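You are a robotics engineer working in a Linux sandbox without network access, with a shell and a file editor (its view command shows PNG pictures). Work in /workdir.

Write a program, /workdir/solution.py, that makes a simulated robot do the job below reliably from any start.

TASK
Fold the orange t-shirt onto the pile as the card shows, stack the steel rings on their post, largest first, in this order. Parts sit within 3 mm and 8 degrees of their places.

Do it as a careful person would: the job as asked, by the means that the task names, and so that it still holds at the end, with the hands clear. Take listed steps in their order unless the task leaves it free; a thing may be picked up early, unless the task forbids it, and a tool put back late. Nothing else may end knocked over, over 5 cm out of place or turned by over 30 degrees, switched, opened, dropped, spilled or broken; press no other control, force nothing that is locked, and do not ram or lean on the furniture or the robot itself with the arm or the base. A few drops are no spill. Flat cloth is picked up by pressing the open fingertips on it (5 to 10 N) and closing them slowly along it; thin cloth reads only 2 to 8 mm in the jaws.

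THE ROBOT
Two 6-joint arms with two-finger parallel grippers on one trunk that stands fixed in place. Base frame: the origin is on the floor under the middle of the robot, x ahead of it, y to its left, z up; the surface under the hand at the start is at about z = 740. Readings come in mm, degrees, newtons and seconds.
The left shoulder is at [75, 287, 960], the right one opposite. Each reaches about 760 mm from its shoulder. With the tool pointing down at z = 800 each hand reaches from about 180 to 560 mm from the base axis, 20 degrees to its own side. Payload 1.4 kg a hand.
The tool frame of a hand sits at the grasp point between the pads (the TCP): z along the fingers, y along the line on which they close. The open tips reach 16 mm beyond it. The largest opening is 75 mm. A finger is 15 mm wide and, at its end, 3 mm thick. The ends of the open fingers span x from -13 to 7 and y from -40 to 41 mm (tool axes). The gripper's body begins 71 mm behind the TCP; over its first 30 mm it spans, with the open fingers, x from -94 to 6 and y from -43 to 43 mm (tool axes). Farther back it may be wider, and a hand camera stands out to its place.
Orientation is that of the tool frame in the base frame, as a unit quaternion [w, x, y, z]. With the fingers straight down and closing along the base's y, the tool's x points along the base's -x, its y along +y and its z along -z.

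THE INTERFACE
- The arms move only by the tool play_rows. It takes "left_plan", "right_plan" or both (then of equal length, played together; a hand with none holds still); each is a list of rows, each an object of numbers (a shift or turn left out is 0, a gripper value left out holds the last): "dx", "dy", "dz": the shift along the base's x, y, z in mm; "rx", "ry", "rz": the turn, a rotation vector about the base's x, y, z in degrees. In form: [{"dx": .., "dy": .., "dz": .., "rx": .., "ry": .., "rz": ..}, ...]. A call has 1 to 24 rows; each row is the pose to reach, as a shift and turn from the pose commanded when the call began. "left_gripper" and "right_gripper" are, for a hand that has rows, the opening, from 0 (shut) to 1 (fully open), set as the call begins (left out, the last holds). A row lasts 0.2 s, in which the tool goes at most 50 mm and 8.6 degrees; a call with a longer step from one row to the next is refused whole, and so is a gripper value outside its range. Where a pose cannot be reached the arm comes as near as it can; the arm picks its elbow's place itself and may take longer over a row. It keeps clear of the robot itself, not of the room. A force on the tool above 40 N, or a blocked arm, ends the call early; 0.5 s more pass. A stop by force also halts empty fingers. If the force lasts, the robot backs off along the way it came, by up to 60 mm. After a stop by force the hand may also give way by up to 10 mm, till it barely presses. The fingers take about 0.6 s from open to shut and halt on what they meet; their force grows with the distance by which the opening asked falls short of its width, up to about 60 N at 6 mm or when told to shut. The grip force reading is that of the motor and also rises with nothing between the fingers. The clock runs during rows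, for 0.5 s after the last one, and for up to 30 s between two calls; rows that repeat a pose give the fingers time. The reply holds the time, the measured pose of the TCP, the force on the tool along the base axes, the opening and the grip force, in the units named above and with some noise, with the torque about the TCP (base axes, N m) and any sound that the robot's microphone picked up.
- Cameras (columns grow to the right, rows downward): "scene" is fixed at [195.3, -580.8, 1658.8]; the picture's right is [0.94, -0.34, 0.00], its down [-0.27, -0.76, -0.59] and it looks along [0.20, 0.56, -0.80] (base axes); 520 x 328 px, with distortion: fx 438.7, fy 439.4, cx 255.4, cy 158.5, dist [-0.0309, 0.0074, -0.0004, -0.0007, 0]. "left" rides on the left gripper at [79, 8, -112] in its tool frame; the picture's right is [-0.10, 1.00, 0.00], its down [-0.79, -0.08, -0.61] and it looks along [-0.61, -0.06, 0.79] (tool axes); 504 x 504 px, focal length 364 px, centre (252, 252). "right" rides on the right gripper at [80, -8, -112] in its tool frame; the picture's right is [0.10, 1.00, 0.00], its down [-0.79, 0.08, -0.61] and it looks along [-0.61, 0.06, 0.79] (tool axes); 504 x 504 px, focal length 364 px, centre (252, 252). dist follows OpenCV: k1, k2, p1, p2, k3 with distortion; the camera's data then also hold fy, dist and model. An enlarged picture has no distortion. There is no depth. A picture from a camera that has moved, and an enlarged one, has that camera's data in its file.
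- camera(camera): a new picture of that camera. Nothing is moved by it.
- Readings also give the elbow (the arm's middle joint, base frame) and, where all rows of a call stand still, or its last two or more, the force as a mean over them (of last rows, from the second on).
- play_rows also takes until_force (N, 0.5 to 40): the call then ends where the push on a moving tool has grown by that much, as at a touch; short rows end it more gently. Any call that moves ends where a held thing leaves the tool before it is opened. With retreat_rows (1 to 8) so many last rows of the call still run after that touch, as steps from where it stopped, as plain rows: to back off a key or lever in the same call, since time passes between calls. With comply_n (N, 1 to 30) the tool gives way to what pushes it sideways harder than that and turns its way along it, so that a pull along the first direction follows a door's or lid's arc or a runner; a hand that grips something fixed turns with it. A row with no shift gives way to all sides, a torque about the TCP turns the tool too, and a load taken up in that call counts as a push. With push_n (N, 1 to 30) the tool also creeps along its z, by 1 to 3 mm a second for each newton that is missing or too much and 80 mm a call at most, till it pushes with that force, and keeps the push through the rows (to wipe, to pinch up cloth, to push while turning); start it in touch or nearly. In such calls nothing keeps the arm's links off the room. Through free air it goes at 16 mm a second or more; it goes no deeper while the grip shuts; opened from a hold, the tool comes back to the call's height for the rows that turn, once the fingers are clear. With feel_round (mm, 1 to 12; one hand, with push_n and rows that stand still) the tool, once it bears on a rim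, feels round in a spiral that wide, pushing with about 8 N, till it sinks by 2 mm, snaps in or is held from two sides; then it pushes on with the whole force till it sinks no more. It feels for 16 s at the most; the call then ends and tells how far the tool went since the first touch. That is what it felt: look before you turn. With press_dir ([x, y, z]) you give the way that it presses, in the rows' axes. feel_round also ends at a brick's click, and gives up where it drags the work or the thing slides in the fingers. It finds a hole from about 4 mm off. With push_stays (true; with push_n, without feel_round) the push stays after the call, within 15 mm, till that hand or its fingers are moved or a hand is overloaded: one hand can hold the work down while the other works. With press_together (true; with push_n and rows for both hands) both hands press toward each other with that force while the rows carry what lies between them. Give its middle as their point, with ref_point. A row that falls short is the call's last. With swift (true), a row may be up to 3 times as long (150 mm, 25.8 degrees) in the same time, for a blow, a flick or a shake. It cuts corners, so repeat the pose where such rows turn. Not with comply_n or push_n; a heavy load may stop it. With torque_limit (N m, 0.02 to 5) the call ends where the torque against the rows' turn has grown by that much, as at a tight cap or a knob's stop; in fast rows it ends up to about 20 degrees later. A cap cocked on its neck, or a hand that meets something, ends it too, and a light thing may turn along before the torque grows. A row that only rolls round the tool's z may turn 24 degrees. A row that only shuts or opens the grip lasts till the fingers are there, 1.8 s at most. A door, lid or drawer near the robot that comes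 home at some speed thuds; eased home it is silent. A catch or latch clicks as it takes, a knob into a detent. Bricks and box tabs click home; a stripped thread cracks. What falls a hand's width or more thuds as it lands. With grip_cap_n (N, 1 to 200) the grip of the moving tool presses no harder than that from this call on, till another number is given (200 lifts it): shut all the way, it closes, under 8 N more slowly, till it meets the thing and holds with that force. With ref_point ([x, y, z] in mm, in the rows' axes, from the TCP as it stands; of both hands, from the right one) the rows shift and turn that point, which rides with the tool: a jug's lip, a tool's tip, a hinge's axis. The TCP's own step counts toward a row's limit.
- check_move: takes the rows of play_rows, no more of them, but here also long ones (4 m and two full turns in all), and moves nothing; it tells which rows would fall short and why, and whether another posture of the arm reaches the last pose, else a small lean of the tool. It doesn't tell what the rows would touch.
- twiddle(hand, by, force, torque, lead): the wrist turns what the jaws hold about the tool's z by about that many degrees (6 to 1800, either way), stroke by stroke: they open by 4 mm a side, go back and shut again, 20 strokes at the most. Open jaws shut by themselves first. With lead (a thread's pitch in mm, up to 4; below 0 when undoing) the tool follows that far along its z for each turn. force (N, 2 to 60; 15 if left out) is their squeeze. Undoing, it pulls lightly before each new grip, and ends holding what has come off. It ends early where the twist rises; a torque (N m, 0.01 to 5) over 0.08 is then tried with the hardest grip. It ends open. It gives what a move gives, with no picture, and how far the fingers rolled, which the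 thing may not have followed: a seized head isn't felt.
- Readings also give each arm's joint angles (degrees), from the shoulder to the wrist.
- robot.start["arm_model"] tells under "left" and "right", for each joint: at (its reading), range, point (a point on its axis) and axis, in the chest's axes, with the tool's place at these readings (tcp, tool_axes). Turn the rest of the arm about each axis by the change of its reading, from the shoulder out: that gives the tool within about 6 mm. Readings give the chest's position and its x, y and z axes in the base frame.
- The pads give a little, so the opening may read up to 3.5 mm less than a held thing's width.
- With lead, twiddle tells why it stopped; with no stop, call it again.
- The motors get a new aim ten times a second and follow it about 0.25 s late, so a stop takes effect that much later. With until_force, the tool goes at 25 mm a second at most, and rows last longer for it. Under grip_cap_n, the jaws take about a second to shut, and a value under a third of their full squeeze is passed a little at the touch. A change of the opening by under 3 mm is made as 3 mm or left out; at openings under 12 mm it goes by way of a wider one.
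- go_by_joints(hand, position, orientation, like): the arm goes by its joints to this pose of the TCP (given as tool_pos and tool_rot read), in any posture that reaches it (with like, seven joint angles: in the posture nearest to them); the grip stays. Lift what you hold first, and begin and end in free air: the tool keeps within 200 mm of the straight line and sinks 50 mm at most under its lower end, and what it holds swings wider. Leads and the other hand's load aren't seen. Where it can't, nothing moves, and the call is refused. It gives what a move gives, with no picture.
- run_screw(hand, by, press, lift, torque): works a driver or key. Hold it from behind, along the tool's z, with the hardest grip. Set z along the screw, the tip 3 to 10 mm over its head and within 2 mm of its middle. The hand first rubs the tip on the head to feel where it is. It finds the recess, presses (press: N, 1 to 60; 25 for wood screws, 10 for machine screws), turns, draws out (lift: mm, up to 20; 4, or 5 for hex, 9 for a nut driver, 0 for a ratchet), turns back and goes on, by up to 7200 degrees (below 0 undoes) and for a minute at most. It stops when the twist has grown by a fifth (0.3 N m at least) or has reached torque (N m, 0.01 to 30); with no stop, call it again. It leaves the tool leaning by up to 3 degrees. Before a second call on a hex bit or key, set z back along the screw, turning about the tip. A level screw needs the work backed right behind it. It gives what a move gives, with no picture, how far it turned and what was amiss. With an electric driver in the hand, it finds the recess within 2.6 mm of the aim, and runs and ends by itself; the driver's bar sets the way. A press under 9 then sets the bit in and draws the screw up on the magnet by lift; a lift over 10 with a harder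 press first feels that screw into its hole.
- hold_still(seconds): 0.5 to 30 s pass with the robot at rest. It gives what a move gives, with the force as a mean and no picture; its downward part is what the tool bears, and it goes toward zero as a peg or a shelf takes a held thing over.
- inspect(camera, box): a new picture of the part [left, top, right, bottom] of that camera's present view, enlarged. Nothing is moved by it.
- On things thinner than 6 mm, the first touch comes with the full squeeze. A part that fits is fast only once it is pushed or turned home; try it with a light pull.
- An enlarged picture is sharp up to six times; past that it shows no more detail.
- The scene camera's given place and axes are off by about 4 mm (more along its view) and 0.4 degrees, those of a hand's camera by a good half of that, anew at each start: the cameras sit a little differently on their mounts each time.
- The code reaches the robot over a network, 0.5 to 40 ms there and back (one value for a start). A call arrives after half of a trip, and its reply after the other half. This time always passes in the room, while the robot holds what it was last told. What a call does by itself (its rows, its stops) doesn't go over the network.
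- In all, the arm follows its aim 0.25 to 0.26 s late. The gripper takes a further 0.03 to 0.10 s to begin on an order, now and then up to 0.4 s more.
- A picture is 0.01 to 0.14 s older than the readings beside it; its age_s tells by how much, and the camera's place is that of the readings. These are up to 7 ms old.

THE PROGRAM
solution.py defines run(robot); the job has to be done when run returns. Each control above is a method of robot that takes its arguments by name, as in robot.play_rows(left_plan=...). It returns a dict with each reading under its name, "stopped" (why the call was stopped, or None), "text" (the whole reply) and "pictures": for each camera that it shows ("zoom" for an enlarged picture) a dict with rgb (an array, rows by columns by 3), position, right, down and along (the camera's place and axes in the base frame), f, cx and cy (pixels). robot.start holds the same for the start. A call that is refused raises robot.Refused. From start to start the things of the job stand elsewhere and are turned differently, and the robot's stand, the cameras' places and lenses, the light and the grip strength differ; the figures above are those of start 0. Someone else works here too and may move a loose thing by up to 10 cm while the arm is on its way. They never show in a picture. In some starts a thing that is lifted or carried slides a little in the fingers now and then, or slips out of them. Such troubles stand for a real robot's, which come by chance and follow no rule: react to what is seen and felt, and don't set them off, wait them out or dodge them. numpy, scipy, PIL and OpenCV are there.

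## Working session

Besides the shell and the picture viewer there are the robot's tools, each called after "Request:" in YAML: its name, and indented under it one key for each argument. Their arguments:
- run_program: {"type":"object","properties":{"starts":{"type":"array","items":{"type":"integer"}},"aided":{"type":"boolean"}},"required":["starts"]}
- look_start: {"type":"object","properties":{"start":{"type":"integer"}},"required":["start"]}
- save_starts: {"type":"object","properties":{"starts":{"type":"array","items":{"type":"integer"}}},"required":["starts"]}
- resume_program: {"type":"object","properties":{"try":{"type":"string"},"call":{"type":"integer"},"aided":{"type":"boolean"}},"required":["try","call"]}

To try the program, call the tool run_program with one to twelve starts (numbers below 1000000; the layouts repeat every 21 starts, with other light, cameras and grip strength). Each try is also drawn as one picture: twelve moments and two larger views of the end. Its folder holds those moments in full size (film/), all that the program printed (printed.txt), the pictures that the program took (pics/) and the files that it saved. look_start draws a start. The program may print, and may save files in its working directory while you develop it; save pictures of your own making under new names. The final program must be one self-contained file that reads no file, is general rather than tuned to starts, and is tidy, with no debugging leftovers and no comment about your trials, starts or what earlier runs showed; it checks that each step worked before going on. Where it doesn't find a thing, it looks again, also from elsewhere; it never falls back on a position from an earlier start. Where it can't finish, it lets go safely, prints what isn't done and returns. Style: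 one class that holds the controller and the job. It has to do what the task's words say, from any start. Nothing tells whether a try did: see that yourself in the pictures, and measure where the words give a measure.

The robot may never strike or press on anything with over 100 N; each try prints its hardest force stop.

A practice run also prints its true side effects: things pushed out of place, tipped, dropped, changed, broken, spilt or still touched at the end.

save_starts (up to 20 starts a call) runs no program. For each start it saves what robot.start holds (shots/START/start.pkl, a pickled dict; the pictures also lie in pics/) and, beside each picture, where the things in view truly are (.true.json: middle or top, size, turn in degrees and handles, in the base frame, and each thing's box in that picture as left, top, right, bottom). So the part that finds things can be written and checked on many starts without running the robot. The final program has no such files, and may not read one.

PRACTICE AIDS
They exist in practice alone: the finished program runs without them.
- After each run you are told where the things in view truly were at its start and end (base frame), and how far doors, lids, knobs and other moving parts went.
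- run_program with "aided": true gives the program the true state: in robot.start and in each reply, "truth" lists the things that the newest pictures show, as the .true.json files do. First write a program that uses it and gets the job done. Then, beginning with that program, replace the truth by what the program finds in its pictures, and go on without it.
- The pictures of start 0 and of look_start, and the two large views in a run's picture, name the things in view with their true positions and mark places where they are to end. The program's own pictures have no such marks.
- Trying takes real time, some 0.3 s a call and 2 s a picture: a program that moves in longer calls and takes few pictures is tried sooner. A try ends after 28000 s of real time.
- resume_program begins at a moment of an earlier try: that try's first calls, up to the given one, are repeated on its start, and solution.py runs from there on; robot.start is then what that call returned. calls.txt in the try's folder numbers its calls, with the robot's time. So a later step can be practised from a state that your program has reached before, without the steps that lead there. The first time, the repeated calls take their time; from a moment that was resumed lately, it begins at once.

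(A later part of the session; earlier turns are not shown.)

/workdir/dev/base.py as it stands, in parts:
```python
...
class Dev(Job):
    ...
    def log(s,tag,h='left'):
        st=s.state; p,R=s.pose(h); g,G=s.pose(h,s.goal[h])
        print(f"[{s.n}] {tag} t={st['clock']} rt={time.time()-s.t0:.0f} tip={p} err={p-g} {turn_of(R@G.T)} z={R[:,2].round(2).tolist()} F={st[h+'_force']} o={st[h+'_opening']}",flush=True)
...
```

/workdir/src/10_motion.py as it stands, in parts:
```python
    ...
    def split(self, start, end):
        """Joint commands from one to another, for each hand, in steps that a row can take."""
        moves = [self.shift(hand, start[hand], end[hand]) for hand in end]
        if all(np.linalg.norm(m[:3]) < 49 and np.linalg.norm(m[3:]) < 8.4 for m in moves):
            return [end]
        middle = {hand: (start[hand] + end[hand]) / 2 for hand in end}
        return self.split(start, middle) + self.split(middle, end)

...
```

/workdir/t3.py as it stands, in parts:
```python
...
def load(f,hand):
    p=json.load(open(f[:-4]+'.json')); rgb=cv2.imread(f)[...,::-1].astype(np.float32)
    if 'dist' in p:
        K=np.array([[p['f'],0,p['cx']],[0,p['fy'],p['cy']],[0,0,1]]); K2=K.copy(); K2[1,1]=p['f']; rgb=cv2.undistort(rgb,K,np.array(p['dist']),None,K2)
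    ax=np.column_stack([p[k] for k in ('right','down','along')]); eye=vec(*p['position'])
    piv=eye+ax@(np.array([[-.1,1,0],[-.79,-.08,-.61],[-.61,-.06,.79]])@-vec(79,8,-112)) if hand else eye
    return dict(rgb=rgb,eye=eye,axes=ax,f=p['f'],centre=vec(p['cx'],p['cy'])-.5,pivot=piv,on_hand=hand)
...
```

```bash
cd /workdir && cat grid.py; python3 grid.py 019 o4 4 0.8; grep -A8 -n "def turnover" dev/y.py | head -5; sed -n '/def turnover/,/^def run/p' dev/y.py | head -70; python3 - <<'E'
import json,glob
t=json.load(open(glob.glob('shots/0/pics/*scene*.true.json')[0]))
t=t if isinstance(t,list) else t.get('things',t)
for x in t:
    if 'shirt' in x['name']: print(x)
E
```

```text
import sys,glob,cv2,numpy as np,re
# grid.py runprefix names(,) cols scale
ds=sorted(glob.glob(f'runs/{sys.argv[1]}*'),key=lambda d:(d.split('_')[0],int(re.search(r'start(\d+)',d).group(1)))); ims=[]; sc=float(sys.argv[4]); cols=int(sys.argv[3])
for d in ds:
    for n in sys.argv[2].split(','):
        for f in sorted(glob.glob(f'{d}/{n}.png')):
            im=cv2.resize(cv2.imread(f),None,fx=sc,fy=sc,interpolation=cv2.INTER_AREA)
            cv2.putText(im,d[5:].replace('start','')+' '+f.split('/')[-1][:-4],(3,14),0,.45,(0,255,0),1); ims.append(im)
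H=max(i.shape[0] for i in ims); W=max(i.shape[1] for i in ims)
ims=[np.pad(i,((0,H-i.shape[0]),(0,W-i.shape[1]),(0,0))) for i in ims]
while len(ims)%cols: ims.append(ims[0]*0)
cv2.imwrite('pics/m.png',np.vstack([np.hstack(ims[i:i+cols]) for i in range(0,len(ims),cols)]))
56:    def turnover(s,q,w=40,out=5,z=738,t=0,p=22,half=58,off=.2,zl=18,dn=18,tl=0,ro=70):
57-        yaw=q['yaw']; U,V=dirs(yaw); sp=q['c']+U*q['L']/2
58-        c=s.pinch2(sp+U*(out-w/2),yaw,half,w,z,t,p); pc,py=s.pile; PU=dirs(py)[0]; Lh=q['full'][0]
59-        s.path([s.pair(c-U*50*(k/12)**2+(745+295*k/12)*UP,yaw,half,t*(1-k/12),p+(22-p)*k/12) for k in range(1,13)]); s.logs('hang')
60-        far=pc+PU*114.5; c1=c-U*50
    def turnover(s,q,w=40,out=5,z=738,t=0,p=22,half=58,off=.2,zl=18,dn=18,tl=0,ro=70):
        yaw=q['yaw']; U,V=dirs(yaw); sp=q['c']+U*q['L']/2
        c=s.pinch2(sp+U*(out-w/2),yaw,half,w,z,t,p); pc,py=s.pile; PU=dirs(py)[0]; Lh=q['full'][0]
        s.path([s.pair(c-U*50*(k/12)**2+(745+295*k/12)*UP,yaw,half,t*(1-k/12),p+(22-p)*k/12) for k in range(1,13)]); s.logs('hang')
        far=pc+PU*114.5; c1=c-U*50
        s.path([s.pair(c1+(far-c1)*k/14+1040*UP,yaw+(py-yaw)*k/14,half) for k in range(1,15)],hold=2); s.logs('over')
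        save('t0.png',s.zoom((0,0,520,328))['rgb']); print('hanging',s.shirt())
        x0,x1=22,-229+dn; top=782+Lh-12
        pa=[s.pair(far+PU*x0+(top+8)*UP,py,half)]
        pa+=[s.pair(far+PU*(x0+(x1-x0)*min(1,f+off*np.sin(np.pi*f)))+(782+zl+(top-782-zl)*(1-f))*UP,py,half,tl*f) for f in np.linspace(0,1,17)[1:]]
        s.path(pa,hold=1); s.logs('laid')
        s.grip(BOTH,ro,2); s.move_by(BOTH,25*UP,pace=12); s.move_by(BOTH,PU*20+70*UP,pace=25); s.logs('off')
        s.travel({H:(A(300,200,950),s.two(H,0))})
    def result(s,name):
        pc,py=s.pile; U,V=dirs(py)
        s.travel({'right':(A(pc[0]-25,pc[1]-70,1010),attitude(-90,0,-30))},0,hold=1,point=Z3); pic=s.cam('right')
        t=s.shirt(); im=rect(pic,(pc,U,V),z=795,ur=(-170,170),vr=(-170,170))
        cv2.putText(im,f"top {t['top_z']-782:.0f}",(5,330),0,.8,(0,0,255),2); save(name+'.png',im)
        print(name,[(int((c-pc)@U),int((c-pc)@V),int(c[2]-782)) for c in np.array(t['own_corners']+[t['neck']])],t)
    def side(s,name):
        pc,py=s.pile
        s.travel({H:(A(pc[0]-10,pc[1]+260,850),attitude(-90,0,32))},0,hold=1,point=Z3); save(name+'.png',s.cam(H)['rgb'])
{'name': 'orange t-shirt', 'centre': [415.0, 296.0, 742.0], 'corners': [[182.0, 460.0, 742.0], [185.0, 127.0, 742.0], [533.0, 45.0, 743.0], [527.0, 550.0, 743.0]], 'top_z': 748.0, 'own_corners': [[185.0, 127.0, 742.0], [182.0, 460.0, 742.0], [527.0, 550.0, 743.0], [533.0, 45.0, 743.0]], 'lies_open': 1.0, 'neck': [618.0, 298.0, 742.0], 'box': [139, 37, 306, 164]}
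{'name': 'folded orange t-shirt', 'centre': [288.0, -175.0, 771.0], 'size': [189.0, 229.0, 21.0], 'yaw': -87.0, 'tilt': 0, 'foot_top_z': [761.0, 782.0], 'box': [195, 203, 293, 303]}
```

View /workdir/pics/m.png

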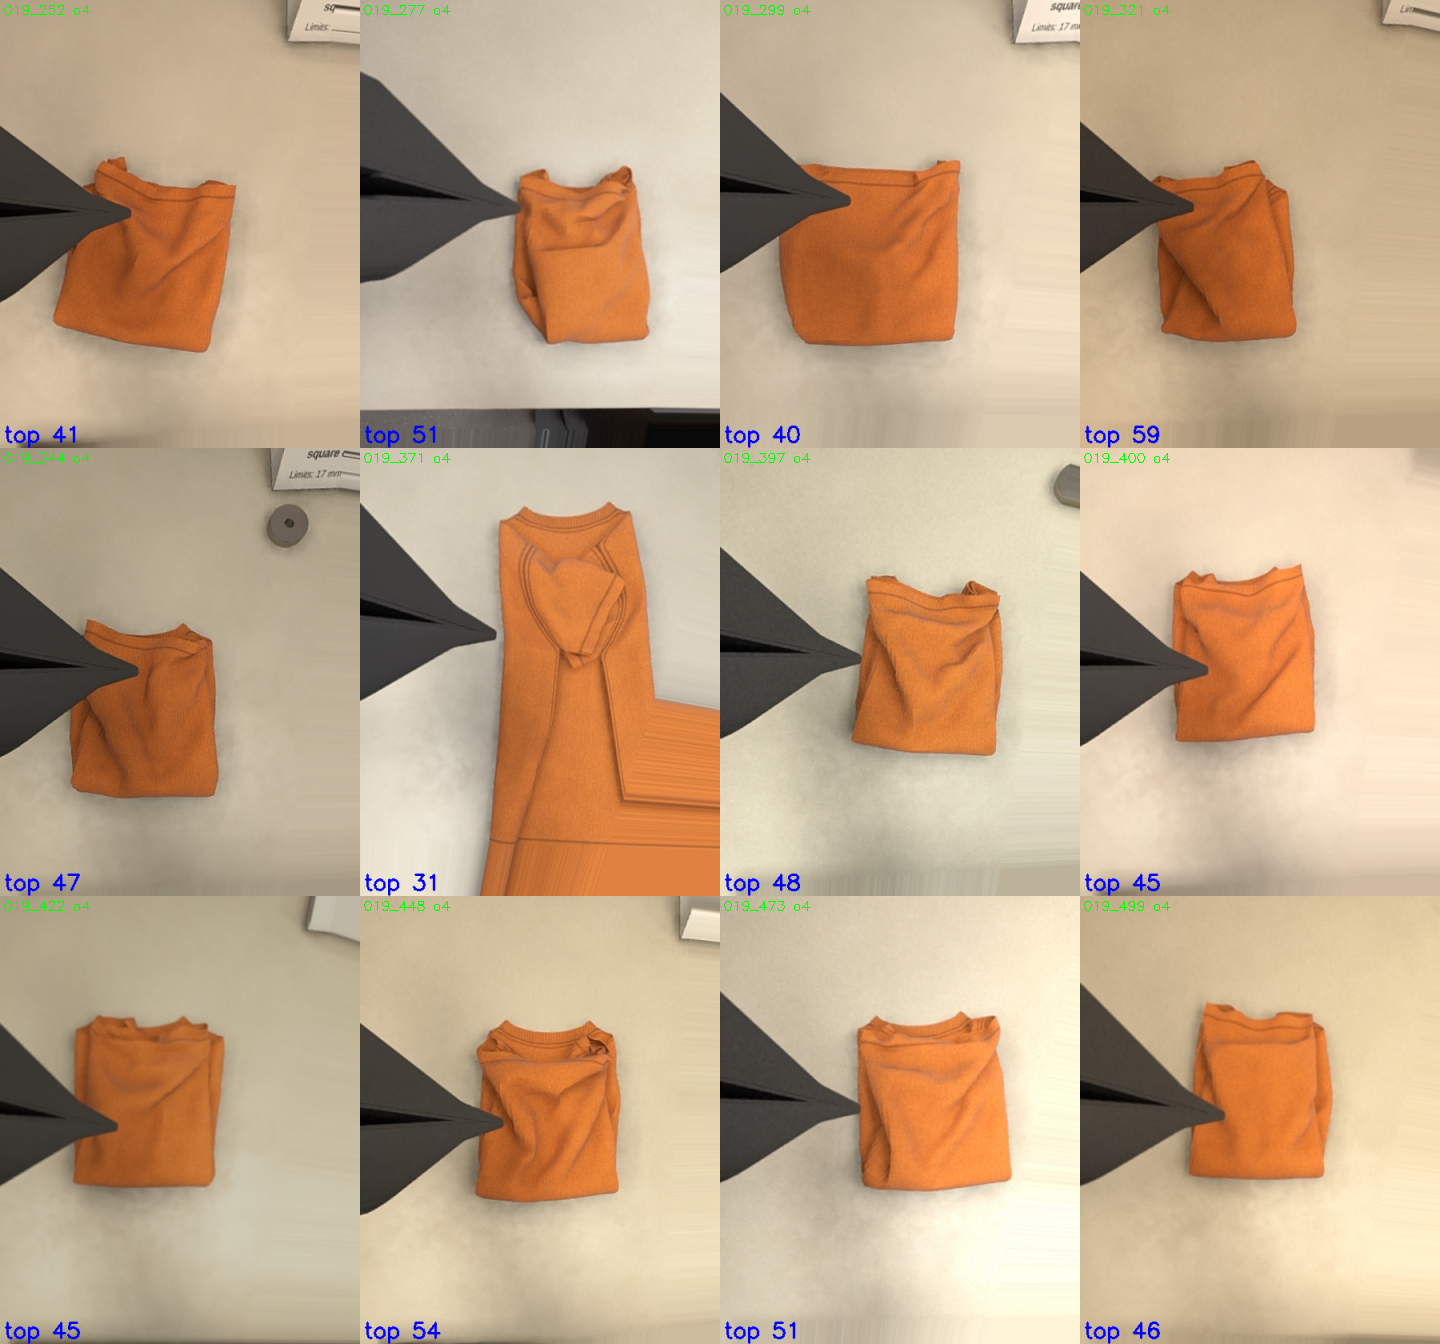

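```bash
cd /workdir && ls runs/011_start30 runs/011_start76 | head -70; grep -E "turn|shut|down|carried|hang|laid|edge|NOTE|STOP" runs/019_start448/log.txt | tail -22 | cut -c1-260; grep -E "turn|shut|down|carried|hang|laid|edge|NOTE|STOP" runs/019_start400/log.txt | tail -18 | cut -c1-260
```

```text
runs/011_start30:
calls.txt
ck_hem.pkl
ck_sides.pkl
ck_slid.pkl
ck_spun.pkl
film
film.png
h0.png
log.txt
o0.png
o1.png
o2.png
o3.png
o4.png
o5.png
o6.png
o7.png
pics
printed.txt
solution.py
t0.png

runs/011_start76:
calls.txt
ck_hem.pkl
ck_sides.pkl
ck_slid.pkl
ck_spun.pkl
film
film.png
h0.png
log.txt
o0.png
o1.png
o2.png
o3.png
o4.png
o5.png
o6.png
o7.png
pics
printed.txt
solution.py
t0.png
  [27] down t=47.1 rt=243 | [477.5 493.4 741.1] e[ 3.1 -4.   7.6] z[ 0. -0.] Fz6.4 o31.9
  [28] shut t=48.5 rt=271 | [480.4 487.5 741.4] e[-2.4  3.7  7.9] z[-0.  0.] Fz3.6 o4.3
  [39] down t=73.2 rt=454 | [434.  274.  745.5] e[ 4.1  2.9 10.3] z[0. 0.] Fz8.4 o74.8
  edge -9.2
  edge None
  [53] down t=103.6 rt=591 | [251.1 299.  746.5] e[-6.7 -0.6  7. ] z[-0.1 -0.4] Fz21.1 o27.5 | [235.5 171.6 750.4] e[-0.4 -1.5 11.8] z[0.  0.4] Fz9.6 o27.8
  [54] shut t=105.1 rt=615 | [264.5 297.9 745.7] e[-7.3 -0.3  6.2] z[-0.1 -0.4] Fz13.9 o2.7 | [243.7 171.5 750.1] e[-6.2 -0.3 11.4] z[0.  0.4] Fz5.0 o1.9
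  [57] carried t=108.1 rt=660 | [273.2 295.6 984.8] e[ 0.9 -0.5  1.8] z[ 0.4 -0.4] Fz0.1 o2.4 | [258.  173.4 975. ] e[-1.9  2.5 -8. ] z[0.4 0.3] Fz-0.9 o1.9
  [58] carried t=111.8 rt=719 | [483.7 275.8 790.5] e[-1.6  0.7 -4.5] z[-0.  -0.4] Fz0.2 o2.4 | [473.  144.9 793.6] e[ 0.3 -4.9 -1.4] z[0.2 0.5] Fz0.3 o1.9
  edge 21.8
  edge -14.8
  [61] laid t=113.5 rt=789 | [513.4 273.5 762.8] e[-3.1  1.6  0.8] z[-0.  -0.4] Fz1.3 o2.4 | [502.5 147.6 765.9] e[-1.6  1.   3.9] z[0.2 0.6] Fz1.6 o1.9
  laid [[287, -48, 28], [277, 70, 19], [250, -25, 18], [261, 41, 5], [322, 7, 2]] top 51.0
  [74] down t=140.1 rt=1043 | [437.1 214.4 747.3] e[ 0.5  0.2 16.2] z[0. 0.] Fz12.4 o74.5
  [84] down t=164.5 rt=1334 | [349.1 225.4 748.4] e[ 2.3  2.2 12.7] z[0. 0.] Fz14.0 o74.0
CHECK turn 89
  turn (array([240.3, 225.1,  -1.6]), np.float64(224.53153605323735))
  edge -7.9
  edge None
STOP 98 stopped in row 2 (left hand): the force on the tool passed its limit at 43 N (the readings are from after the stop); the commanded pose is now the measured one
  [98] down t=193.4 rt=1490 | [260.6 287.  750.9] e[0. 0. 0.] z[ 0.2 -0.4] Fz13.1 o59.7 | [256.2 160.7 760.1] e[0. 0. 0.] z[0.2 0.4] Fz4.6 o59.9
  [99] shut t=194.8 rt=1525 | [285.6 285.6 747.9] e[-3.9 -0.6 -3. ] z[ 0.2 -0.4] Fz2.3 o0.0 | [283.  160.7 760. ] e[-2.2  0.8 -0.1] z[0.2 0.4] Fz2.2 o1.9
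CHECK turn 95
  turn (array([249.1, 247.6,  -1.2]), np.float64(215.98090913529464))
  edge 3.0
  edge -0.0
  [104] down t=215.9 rt=1736 | [274.6 308.  748.4] e[ 0.3 -1.1  5.7] z[-0.  -0.4] Fz17.7 o43.5 | [282.  199.  755.5] e[ 7.2 13.9 18. ] z[0.  0.4] Fz9.7 o44.2
  [105] shut t=217.2 rt=1758 | [293.9 308.1 748.9] e[-2.4 -0.5  6.2] z[-0.  -0.4] Fz10.0 o6.0 | [296.5 197.6 755.8] e[-0.4 13.  18.3] z[0.  0.4] Fz4.9 o6.5
  [108] carried t=220.4 rt=1804 | [372.4 306.7 998.4] e[-1.8  1.2 -4.2] z[ 0.4 -0.4] Fz-1.5 o4.5 | [ 370.5  197.1 1000.3] e[-1.6  0.1 -2.2] z[0.4 0.6] Fz-0.9 o6.0
NOTE 109 {'left hand out of reach, approached as far as the arm can': 'row 11 (row 11: the arm would meet the other arm; short by 24.0 mm and 0.0 degrees)'}
  [109] carried t=223.4 rt=1836 | [249.8  99.9 998.1] e[ 72.7 129.4  -4.5] z[ 0.4 -0.4] Fz-2.8 o4.5 | [ 237.8  -27.4 1001.4] e[ 62.6 110.6  -1.2] z[0.4 0.4] Fz-0.2 o4.5
  hang [[-51, 185, 261], [-72, 74, 251], [-63, 154, 161], [-55, 82, 213], [-49, 31, 195]] top 282.0
NOTE 113 {'left hand out of reach, approached as far as the arm can': 'row 1 (row 1: the arm would meet the other arm; short by 11.0 mm and 0.0 degrees)'}
  [113] carried t=224.6 rt=1854 | [244.6  79.  998.3] e[-127.1  111.9  196.4] z[ 0.4 -0.4] Fz-1.6 o4.5 | [236.1 -30.7 996.5] e[-133.7  110.7  194.5] z[0.4 0.4] Fz1.0 o4.5
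  [113] laid t=224.6 rt=1854 | [244.6  79.  998.3] e[-127.1  111.9  196.4] z[ 0.4 -0.4] Fz-1.6 o4.5 | [236.1 -30.7 996.5] e[-133.7  110.7  194.5] z[0.4 0.4] Fz1.0 o4.5
  laid [[-55, 165, 261], [-73, 69, 247], [-72, 137, 156], [-57, 78, 207], [-49, 26, 192]] top 282.0
NOTE 117 {'left hand out of reach, approached as far as the arm can': 'row 1 (row 1: the arm would meet the other arm; short by 31.0 mm and 6.0 degrees)'}
NOTE 118 {'left hand out of reach, approached as far as the arm can': 'row 1 (row 1: the arm would meet the other arm; short by 32.0 mm and 5.0 degrees)'}
NOTE 119 {'left hand out of reach, approached as far as the arm can': 'row 1 (row 1: the arm would meet the other arm; short by 26.0 mm and 5.0 degrees)'}
NOTE 120 {'left hand out of reach, approached as far as the arm can': 'row 1 (row 1: the arm would meet the other arm; short by 21.0 mm and 5.0 degrees)'}
```

```bash
cd /workdir && python3 - <<'E'
import cv2,numpy as np
fs=['runs/011_start30/o7.png','runs/011_start76/o7.png','runs/011_start30/o6.png','runs/011_start76/o6.png','runs/019_start400/t0.png','runs/019_start400/t1.png','runs/019_start252/t0.png','runs/019_start252/t1.png']
ims=[]
for f in fs:
    im=cv2.imread(f); s=420/im.shape[1]; im=cv2.resize(im,None,fx=s,fy=s); cv2.putText(im,f[5:],(3,14),0,.45,(0,255,0),1); ims.append(im)
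rows=[]
for r in (ims[:4],ims[4:]):
    H=max(i.shape[0] for i in r); rows.append(np.hstack([np.pad(i,((0,H-i.shape[0]),(0,0),(0,0))) for i in r]))
cv2.imwrite('pics/m.png',np.vstack(rows))
E
tail -12 runs/011_start30/log.txt | cut -c1-330;  tail -12 runs/011_start76/log.txt | cut -c1-330
```

```text
[84] laid t=182.6 rt=1425 tip=[ 195.9 -243.1  799. ] err=[-2.   0.1 -1. ] [-0.   1.6 -2. ] z=[-0.05, 0.37, -0.93] F=[0.6, 0.1, 4.0] o=2.8
NOTE 85 {"left joints allow a turn about the tool's z of": [110.0, -100.0], "right joints allow a turn about the tool's z of": [70.0, -30.0]}
NOTE 86 {"left joints allow a turn about the tool's z of": [110.0, -110.0], "right joints allow a turn about the tool's z of": [70.0, 0.0]}
NOTE 87 {"left joints allow a turn about the tool's z of": [100.0, -140.0], "right joints allow a turn about the tool's z of": [210.0, -30.0]}
[87] off t=186.2 rt=1461 tip=[ 219.9 -125.6  907.4] err=[12.2  0.3 12.4] [ 0.4 -0.2  0.7] z=[0.04, -0.37, -0.93] F=[-1.1, 1.8, -1.8] o=69.4
[87] off t=186.2 rt=1461 tip=[ 225.1 -240.9  894.4] err=[ 7.2  0.6 -0.6] [-0.1 -0.6 -1.4] z=[-0.01, 0.37, -0.93] F=[0.1, 0.2, -1.4] o=69.8
NOTE 88 {"left joints allow a turn about the tool's z of": [40.0, -210.0]}
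NOTE 89 {"right joints allow a turn about the tool's z of": [250.0, 0.0]}
NOTE 90 {'taken': ''}
o6 [(87, 86, 9), (83, -104, -34), (44, -2, 5), (15, -20, 9), (89, 26, 6)] {'name': 'orange t-shirt', 'centre': [273.0, -170.0, 792.0], 'corners': [[178.0, -92.0, 804.0], [199.0, -266.0, 795.0], [382.0, -277.0, 759.0], [360.0, -58.0, 771.0]], 'top_z': 825.0, 'own_corners': [[369.0, -83.0, 791.0], [381.0, -274.0, 748.0], [334.0, -
NOTE 91 {"left joints allow a turn about the tool's z of": [70.0, -180.0]}
NOTE 92 {'taken': ''}
[87] laid t=190.0 rt=1373 tip=[ 199.6 -233.8  800. ] err=[ 0.1 -3.1 -0. ] [-0.5  0.4 -1.1] z=[-0.01, 0.37, -0.93] F=[-0.8, -1.7, 4.4] o=3.0
NOTE 88 {"left joints allow a turn about the tool's z of": [100.0, -110.0], "right joints allow a turn about the tool's z of": [70.0, -40.0]}
NOTE 89 {"left joints allow a turn about the tool's z of": [100.0, -120.0], "right joints allow a turn about the tool's z of": [60.0, 0.0]}
NOTE 90 {"left joints allow a turn about the tool's z of": [100.0, -140.0], "right joints allow a turn about the tool's z of": [200.0, -30.0]}
[90] off t=194.7 rt=1437 tip=[ 220.6 -111.7  895.5] err=[3.1 2.6 0.5] [-0.1 -0.7  0.1] z=[0.02, -0.38, -0.93] F=[-0.4, -0.6, -0.8] o=70.3
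[90] off t=194.7 rt=1437 tip=[ 223.  -229.9  895.7] err=[3.5 0.5 0.7] [-0.1 -0.8  0.1] z=[0.01, 0.37, -0.93] F=[-1.6, 0.9, -0.9] o=70.1
NOTE 91 {"left joints allow a turn about the tool's z of": [40.0, -210.0]}
NOTE 92 {"right joints allow a turn about the tool's z of": [250.0, 0.0]}
NOTE 93 {'taken': ''}
o6 [(59, 121, -22), (81, -96, -24), (9, 48, 15), (1, -22, 9), (99, -1, 1)] {'name': 'orange t-shirt', 'centre': [276.0, -168.0, 792.0], 'corners': [[189.0, -77.0, 795.0], [205.0, -272.0, 790.0], [381.0, -277.0, 762.0], [355.0, -46.0, 771.0]], 'top_z': 827.0, 'own_corners': [[352.0, -48.0, 760.0], [378.0, -266.0, 758.0], [304.0, 
NOTE 94 {"left joints allow a turn about the tool's z of": [60.0, -180.0]}
NOTE 95 {'taken': ''}
```

View /workdir/pics/m.png

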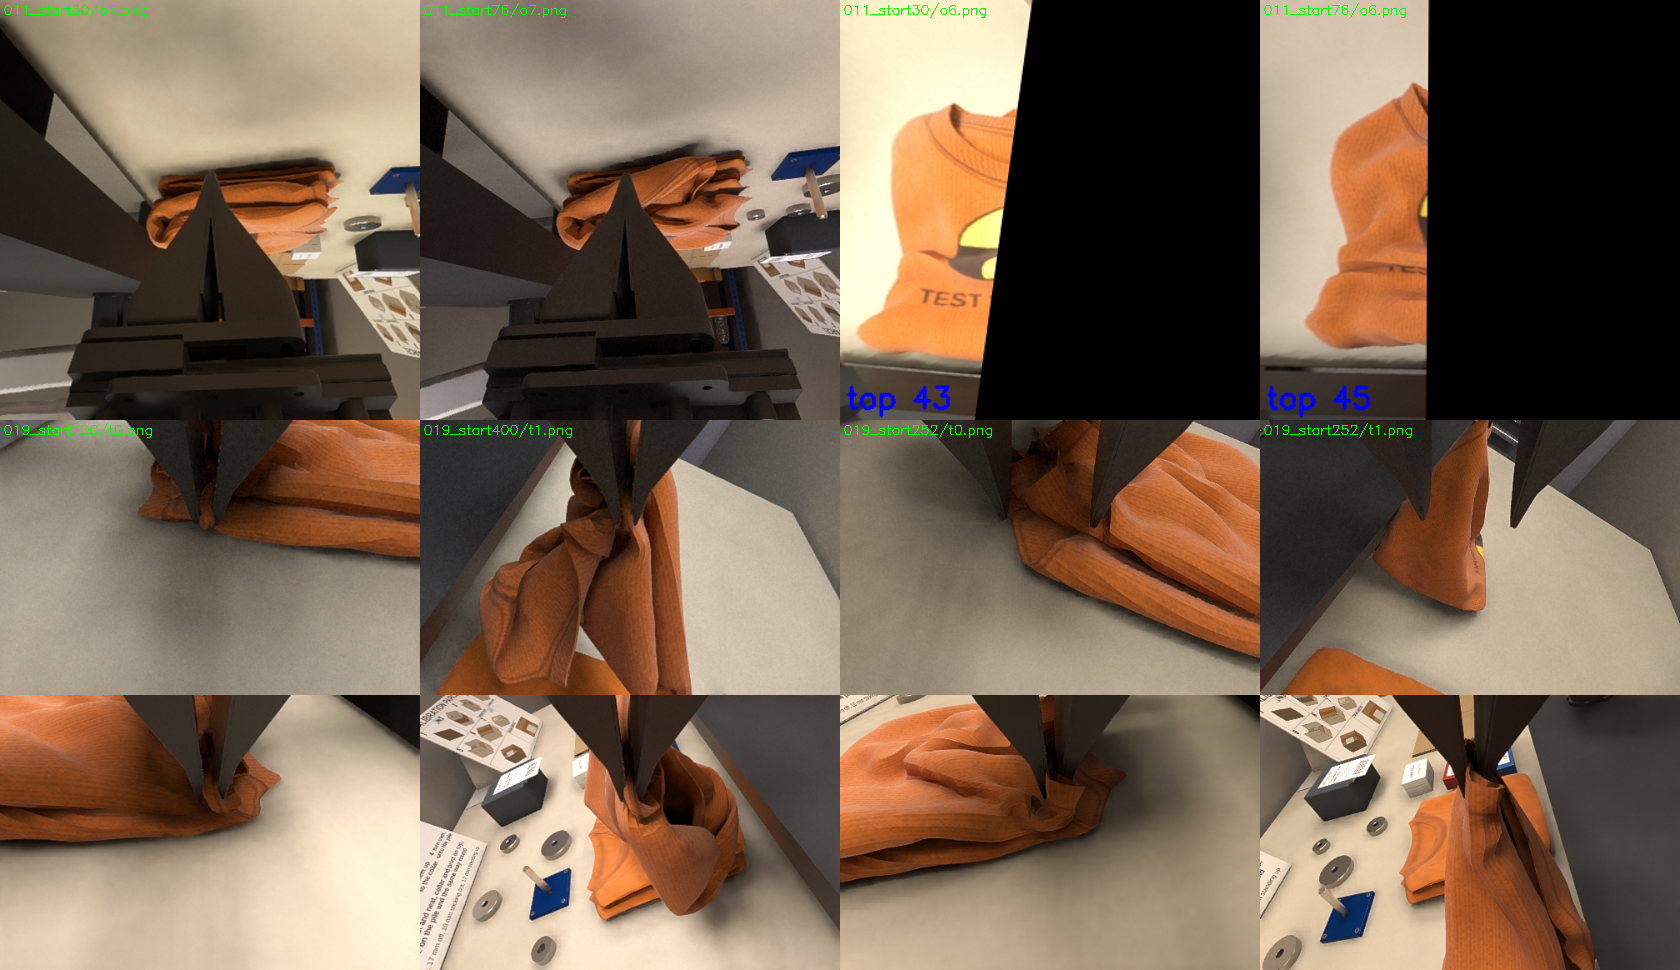

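```bash
cd /workdir && for s in 30 76; do grep -vE "NOTE" runs/011_start$s/log.txt | grep -E "own_corners|^o[0-9]|hanging" | sed -E "s/\{'name.*'top_z'/top/" | cut -c1-260; done; python3 - <<'E'
import cv2,numpy as np
fs=['runs/011_start30/o5.png','runs/011_start76/o5.png','runs/011_start30/t0.png','runs/011_start76/t0.png']
ims=[]
for f in fs:
    im=cv2.imread(f); s=420/im.shape[0]; im=cv2.resize(im,None,fx=s,fy=s); cv2.putText(im,f[5:],(3,14),0,.45,(0,255,0),1); ims.append(im[:,:520])
cv2.imwrite('pics/m.png',np.hstack(ims))
E
for d in runs/019_*; do echo $d $(grep -E "^o[2-7] " $d/log.txt | sed -E 's/\[\[.*\]\]//' | tr '\n' ' '); done
```

```text
o0 [[181, 77, 742], [181, 410, 742], [527, 496, 743], [527, -8, 743], [615, 244, 742]] top 8.0
o1 [[190, 187, 747], [186, 408, 742], [512, 497, 742], [531, 294, 755], [610, 251, 742]] top 27.0
o2 [[191, 185, 747], [176, 340, 754], [510, 208, 758], [534, 260, 761], [605, 230, 742]] top 31.0
o3 [[242, 158, 747], [253, 313, 755], [569, 142, 756], [596, 192, 761], [666, 162, 742]] top 30.0
o4 [[490, 147, 770], [513, 267, 780], [440, 154, 750], [467, 203, 757], [534, 169, 742]] top 50.0
o5 [[261, 249, 772], [175, 154, 750], [331, 239, 750], [296, 194, 752], [238, 245, 742]] top 49.0
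hanging top: 1049.0, 'own_corners': [[382.0, -113.0, 820.0], [366.0, -269.0, 829.0], [413.0, -168.0, 878.0], [425.0, -193.0, 915.0]], 'lies_open': 0.09, 'neck': [431.0, -145.0, 838.0]}
o6 [(87, 86, 9), (83, -104, -34), (44, -2, 5), (15, -20, 9), (89, 26, 6)] top: 825.0, 'own_corners': [[369.0, -83.0, 791.0], [381.0, -274.0, 748.0], [334.0, -176.0, 787.0], [306.0, -196.0, 791.0]], 'lies_open': 0.3, 'neck': [376.0, -143.0, 788.0]}
o0 [[208, 74, 742], [175, 406, 742], [512, 525, 743], [561, 23, 743], [624, 282, 742]] top 8.0
o1 [[204, 145, 747], [173, 402, 742], [489, 537, 742], [505, 332, 755], [617, 305, 742]] top 23.0
o2 [[207, 144, 747], [173, 329, 750], [526, 263, 766], [495, 318, 752], [614, 297, 742]] top 36.0
o3 [[224, 134, 747], [243, 322, 750], [566, 166, 769], [549, 228, 752], [662, 187, 742]] top 37.0
o4 [[555, 108, 744], [566, 302, 742], [438, 159, 752], [426, 238, 751], [535, 191, 742]] top 33.0
o5 [[300, 345, 742], [172, 203, 743], [356, 230, 752], [316, 161, 750], [261, 267, 742]] top 36.0
hanging top: 1082.0, 'own_corners': [[367.0, -109.0, 869.0], [373.0, -236.0, 829.0], [393.0, -143.0, 960.0], [429.0, -171.0, 955.0]], 'lies_open': 0.11, 'neck': [453.0, -123.0, 859.0]}
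o6 [(59, 121, -22), (81, -96, -24), (9, 48, 15), (1, -22, 9), (99, -1, 1)] top: 827.0, 'own_corners': [[352.0, -48.0, 760.0], [378.0, -266.0, 758.0], [304.0, -122.0, 797.0], [297.0, -193.0, 791.0]], 'lies_open': 0.3, 'neck': [395.0, -171.0, 783.0]}
runs/019_start252 o2 top 34.0 o3 top 34.0 o4 top 41.0 o5 top 39.0 o6 top 38.0 o7 top 38.0
runs/019_start277 o2 top 45.0 o3 top 43.0 o4 top 51.0 o5 top 45.0 o6 top 43.0 o7 top 43.0
runs/019_start299 o2 top 41.0 o3 top 35.0 o4 top 40.0 o5 top 39.0 o6 top 39.0 o7 top 39.0
runs/019_start321 o2 top 36.0 o3 top 36.0 o4 top 59.0 o5 top 47.0 o6 top 45.0
runs/019_start344 o2 top 38.0 o3 top 38.0 o4 top 47.0 o5 top 41.0 o6 top 41.0
runs/019_start371 o2 top 35.0 o3 top 31.0 o4 top 31.0 o5 top 57.0 o6 top 55.0 o7 top 35.0
runs/019_start397 o2 top 34.0 o3 top 34.0 o4 top 48.0 o5 top 42.0 o6 top 42.0 o7 top 42.0
runs/019_start400 o2 top 34.0 o3 top 34.0 o4 top 45.0 o5 top 39.0 o6 top 38.0 o7 top 38.0
runs/019_start422 o2 top 37.0 o3 top 32.0 o4 top 45.0 o5 top 40.0
runs/019_start448 o2 top 37.0 o3 top 36.0 o4 top 54.0 o5 top 46.0 o6 top 45.0
runs/019_start473 o2 top 34.0 o3 top 37.0 o4 top 51.0 o5 top 46.0 o6 top 46.0 o7 top 44.0
runs/019_start499 o2 top 45.0 o3 top 44.0 o4 top 46.0 o5 top 42.0
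```

View /workdir/pics/m.png

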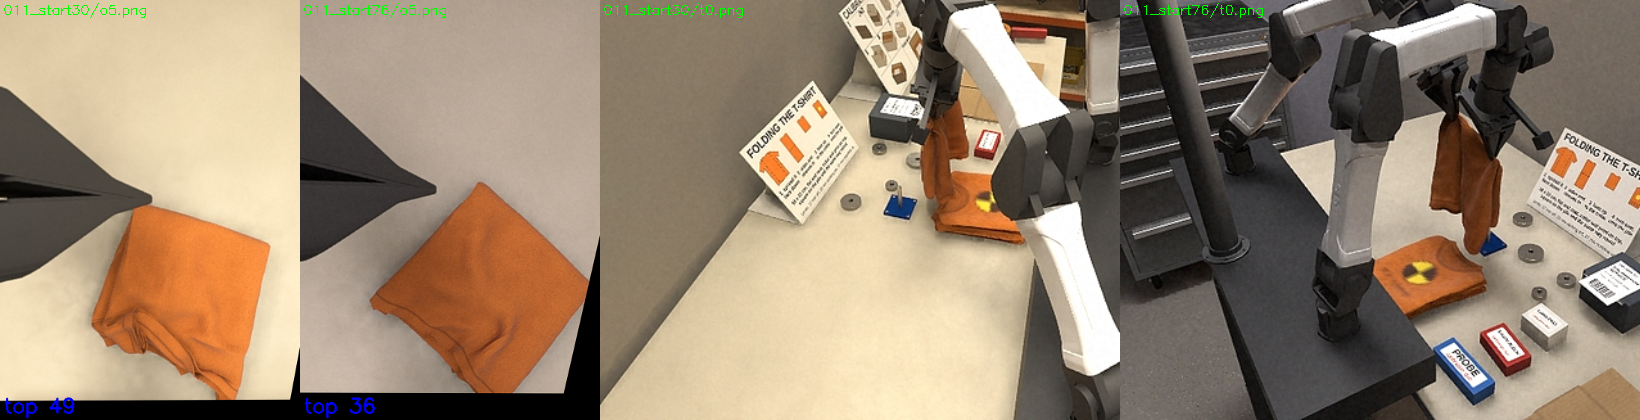

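```bash
cd /workdir && python3 - <<'E'
import glob,re,numpy as np,ast
for d in sorted(glob.glob('runs/019_*')):
    L=open(d+'/log.txt').read().split('\n'); o=ast.literal_eval(L[0])
    out=[]
    for n in ('o3','o4'):
        i=[k for k,l in enumerate(L) if l.startswith(n+' ')][0]
        P=np.array(ast.literal_eval(L[i][3:L[i].index('top')]))
        b=[float(x) for x in re.findall(r'-?\d+\.?\d*',L[i+1])[:5]]
        a=np.radians(b[2]); R=np.array([[np.cos(a),-np.sin(a)],[np.sin(a),np.cos(a)]])
        Q=np.c_[(P[:,:2]-b[:2])@R,P[:,2]].astype(int)
        out.append(f"{n} W{b[4]:.0f} hem{Q[:2].tolist()} neck{Q[4,:2].tolist()}")
    print(d[-3:],o['bulge'],o['hk'],o['hem'],o['h'],o['wipe'],*out)
E
python3 grid.py 019 o3 6 0.62
```

```text
252 20 0.45 (28, -3, 0) 290 0 o3 W186 hem[[-197, -74, 6], [-214, 71, 7]] neck[211, -2] o4 W196 hem[[93, -76, 26], [113, 56, 18]] neck[91, -3]
277 35 0.5 (34, 8, -8) 290 0 o3 W174 hem[[-205, -66, 6], [-209, 70, 6]] neck[211, -5] o4 W158 hem[[81, -50, 13], [101, 40, 20]] neck[89, -14]
299 20 0.65 (40, 8, -8) 290 30 o3 W195 hem[[-216, -79, 7], [-206, 88, 7]] neck[208, 3] o4 W213 hem[[109, -89, 18], [104, 79, 2]] neck[78, -17]
321 35 0.6 (28, -3, 0) 290 30 o3 W168 hem[[-203, -52, 6], [-193, 75, 6]] neck[210, -5] o4 W166 hem[[107, -22, 18], [80, 73, 17]] neck[80, -10]
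344 20 0.45 (34, 8, -8) 290 0 o3 W177 hem[[-188, -65, 6], [-199, 69, 7]] neck[221, 2] o4 W179 hem[[88, -58, 20], [111, 53, 21]] neck[110, -2]
371 35 0.5 (40, 8, -8) 290 0 o3 W190 hem[[-230, -83, 7], [-216, 86, 6]] neck[199, 7] o4 W184 hem[[-228, -86, 8], [-217, 81, 6]] neck[199, 11]
397 20 0.65 (28, -3, 0) 240 30 o3 W176 hem[[-214, -66, 6], [-201, 74, 9]] neck[207, 3] o4 W173 hem[[87, -45, 30], [90, 60, 15]] neck[86, -6]
400 35 0.6 (34, 8, -8) 240 30 o3 W171 hem[[-195, -68, 7], [-203, 61, 6]] neck[213, 14] o4 W171 hem[[92, -54, 21], [93, 48, 14]] neck[98, 5]
422 20 0.45 (40, 8, -8) 240 0 o3 W174 hem[[-192, -75, 6], [-204, 35, 7]] neck[216, 11] o4 W179 hem[[92, -56, 15], [105, 16, 17]] neck[103, 4]
448 35 0.5 (28, -3, 0) 240 0 o3 W174 hem[[-192, -59, 6], [-205, 66, 7]] neck[216, 11] o4 W171 hem[[81, -48, 17], [80, 63, 22]] neck[110, -1]
473 20 0.65 (34, 8, -8) 240 30 o3 W185 hem[[-211, -78, 7], [-208, 66, 7]] neck[210, 12] o4 W181 hem[[92, -67, 19], [89, 54, 19]] neck[101, 6]
499 35 0.6 (40, 8, -8) 240 30 o3 W166 hem[[-196, -52, 6], [-191, 61, 6]] neck[212, 0] o4 W167 hem[[85, -46, 13], [91, 43, 16]] neck[94, -10]
```

View /workdir/pics/m.png

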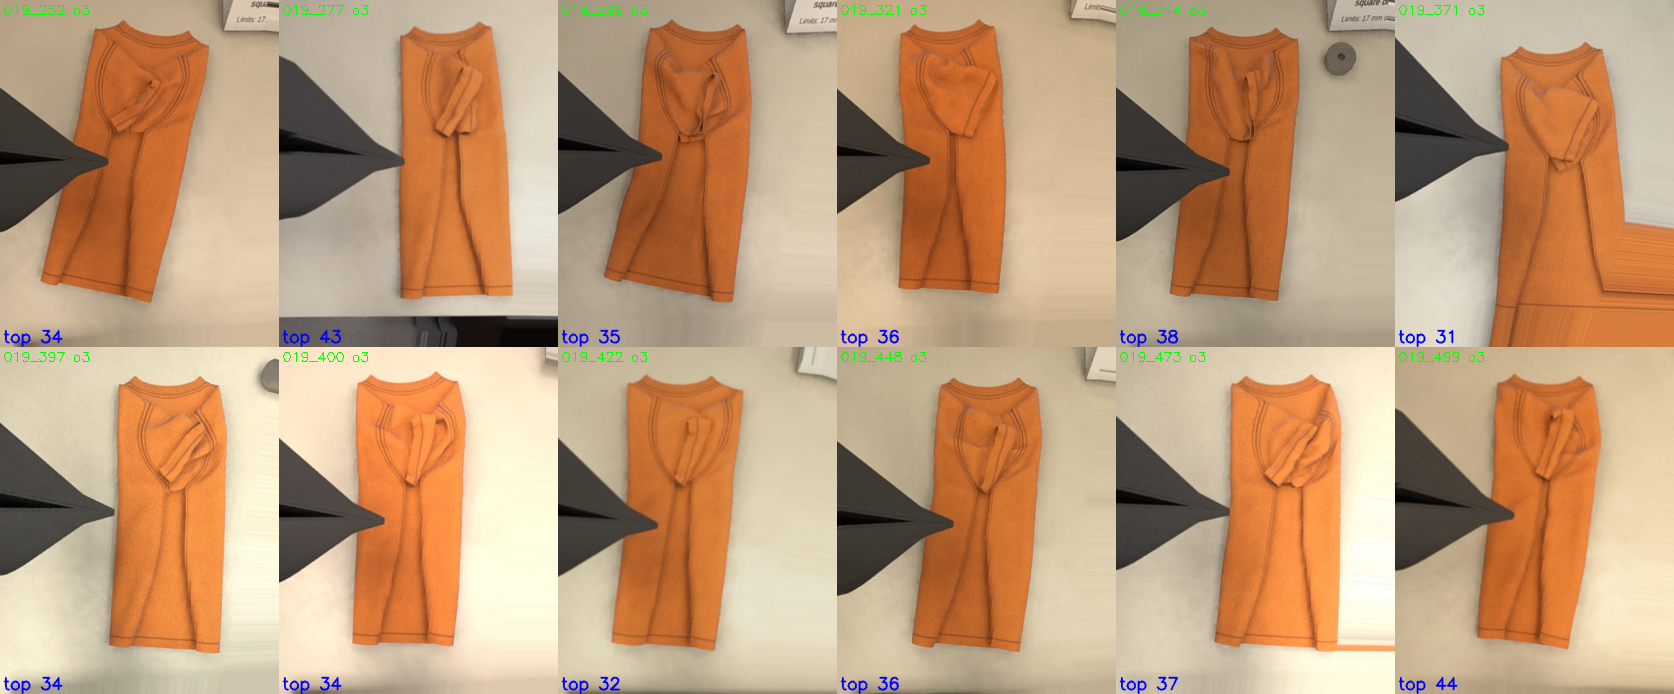

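```bash
cd /workdir && python3 - <<'E'
import cv2,numpy as np,glob,pickle,os
rows=[]
for s in (277,299,397,422,473,499):
    d=f'runs/019_start{s}'; ims=[]
    pk=sorted(glob.glob(d+'/v*_tleft.pkl'))[:1]+sorted(glob.glob(d+'/v*_tright.pkl'))[:1]
    pre=[pickle.load(open(p,'rb'))['rgb'][:330][::-1,::-1,::-1] for p in pk]
    t0=cv2.imread(d+'/t0.png'); t1=cv2.imread(d+'/t1.png')
    if t1 is None: t1=t0*0
    ims=[pre[0],t0[330:],t1[330:],pre[1],t0[:330],t1[:330]]
    r=np.hstack([i[20:310,82:422] for i in ims]).copy(); cv2.putText(r,str(s),(3,20),0,.7,(0,255,0),2); rows.append(r)
cv2.imwrite('pics/m.png',cv2.resize(np.vstack(rows),None,fx=.85,fy=.85,interpolation=cv2.INTER_AREA))
E
for s in 277 299 397 422 473 499; do grep -A9 "CHECK turn" runs/019_start$s/log.txt | grep -E "edge|down|shut|hang" | cut -c1-200; done
```

```text
  edge -20.0
  edge 13.5
  [103] down t=211.0 rt=1754 | [286.8 242.5 747.6] e[-9.1 -0.3  5.4] z[ 0.1 -0.4] Fz30.1 o52.0 | [263.2 118.5 756. ] e[ 4.6 -1.4 15.1] z[0.2 0.4] Fz13.9 o51.5
  [104] shut t=212.4 rt=1775 | [322.1 237.8 746.2] e[ 0.7 -4.2  4. ] z[ 0.2 -0.4] Fz8.8 o4.8 | [285.4 127.4 752.5] e[ 1.4  8.3 11.5] z[0.2 0.4] Fz5.2 o4.6
  hang [[-47, 258, 259], [-42, 156, 273], [-32, 192, 153], [-43, 218, 147], [-43, 249, 219]] top 291.0
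  edge 1.0
  edge -4.5
  [101] down t=207.0 rt=1518 | [264.6 320.5 746.5] e[-4.2 -1.   3.3] z[ 0.2 -0.4] Fz22.2 o52.2 | [271.4 199.4 749.5] e[-2.   1.9 19.3] z[0.2 0.4] Fz10.4 o51.8
  [102] shut t=208.4 rt=1554 | [287.8 321.9 741.6] e[-6.3  0.6 -1.6] z[ 0.2 -0.4] Fz3.6 o2.3 | [298.9 209.9 746. ] e[ 0.1 12.6 15.9] z[0.2 0.4] Fz4.1 o2.5
  hang [[-63, 169, 212], [-61, 51, 276], [12, 197, 19], [-50, 165, 6], [-38, 257, 2]] top 292.0
  edge -8.2
  edge -2.9
  [99] down t=201.7 rt=1577 | [274.6 257.1 744.8] e[-4.4  0.5  7.4] z[-0.  -0.4] Fz23.1 o43.9 | [278.8 142.5 751.9] e[ 4.3 10.  16.4] z[0.  0.4] Fz10.2 o43.7
  [100] shut t=203.6 rt=1628 | [308.5 255.6 745.2] e[ 7.5 -1.1  7.8] z[ 0.  -0.4] Fz11.6 o6.2 | [299.3 146.9 752.5] e[ 2.8 14.2 17. ] z[0.  0.4] Fz5.4 o8.8
  hang [[-8, 317, 252], [9, 228, 269], [26, 329, 193], [32, 244, 209], [7, 275, 249]] top 291.0
  edge -7.0
  edge 0.0
  [85] down t=162.6 rt=1443 | [263.5 346.9 747.9] e[-3.8 -0.8  5.7] z[ 0.  -0.4] Fz21.5 o43.5 | [279.9 235.6 754.1] e[ 7.4 12.  22.5] z[-0.   0.4] Fz8.0 o44.2
  [86] shut t=163.9 rt=1478 | [283.8 347.6 747.9] e[-5.4 -2.2  5.8] z[ 0.  -0.4] Fz9.1 o4.6 | [292.7 239.7 754.9] e[-1.7 14.  23.3] z[-0.   0.5] Fz7.1 o5.9
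  hang [[-41, 275, 237], [-35, 177, 247], [34, 314, 20], [-29, 301, 6], [-14, 369, 2]] top 283.0
  edge -0.5
  edge -1.7
  [104] down t=221.1 rt=1784 | [263.5 259.6 749.5] e[0. 0. 0.] z[ 0.2 -0.4] Fz12.7 o59.8 | [263.7 136.  762.3] e[0. 0. 0.] z[0.2 0.4] Fz4.6 o59.8
  [105] shut t=222.5 rt=1805 | [292.  257.2 748.1] e[-0.5 -1.3 -1.3] z[ 0.2 -0.4] Fz1.1 o4.5 | [289.5 135.8 763.4] e[-3.1  1.1  1.1] z[0.2 0.4] Fz2.5 o4.2
  hang [[-137, 58, 257], [-128, -53, 275], [-158, 13, 137], [-144, -26, 133], [-130, -121, 186]] top 282.0
  edge -12.0
  edge 4.5
  [84] down t=160.1 rt=1373 | [264.5 296.6 750. ] e[-12.9  -0.9   4.6] z[ 0.2 -0.4] Fz37.2 o59.8 | [270.8 175.  753.3] e[ 3.9  2.1 19.6] z[0.2 0.4] Fz10.2 o59.8
  [85] shut t=160.9 rt=1407 | [277.8 295.4 751.3] e[0. 0. 0.] z[ 0.2 -0.4] Fz15.7 o48.7 | [271.5 178.1 752.3] e[0. 0. 0.] z[0.2 0.4] Fz1.2 o25.9
  hang [[-126, -53, 91], [-122, -52, 270], [-44, 144, 27], [-104, 129, 6], [-77, 190, 2]] top 285.0
```

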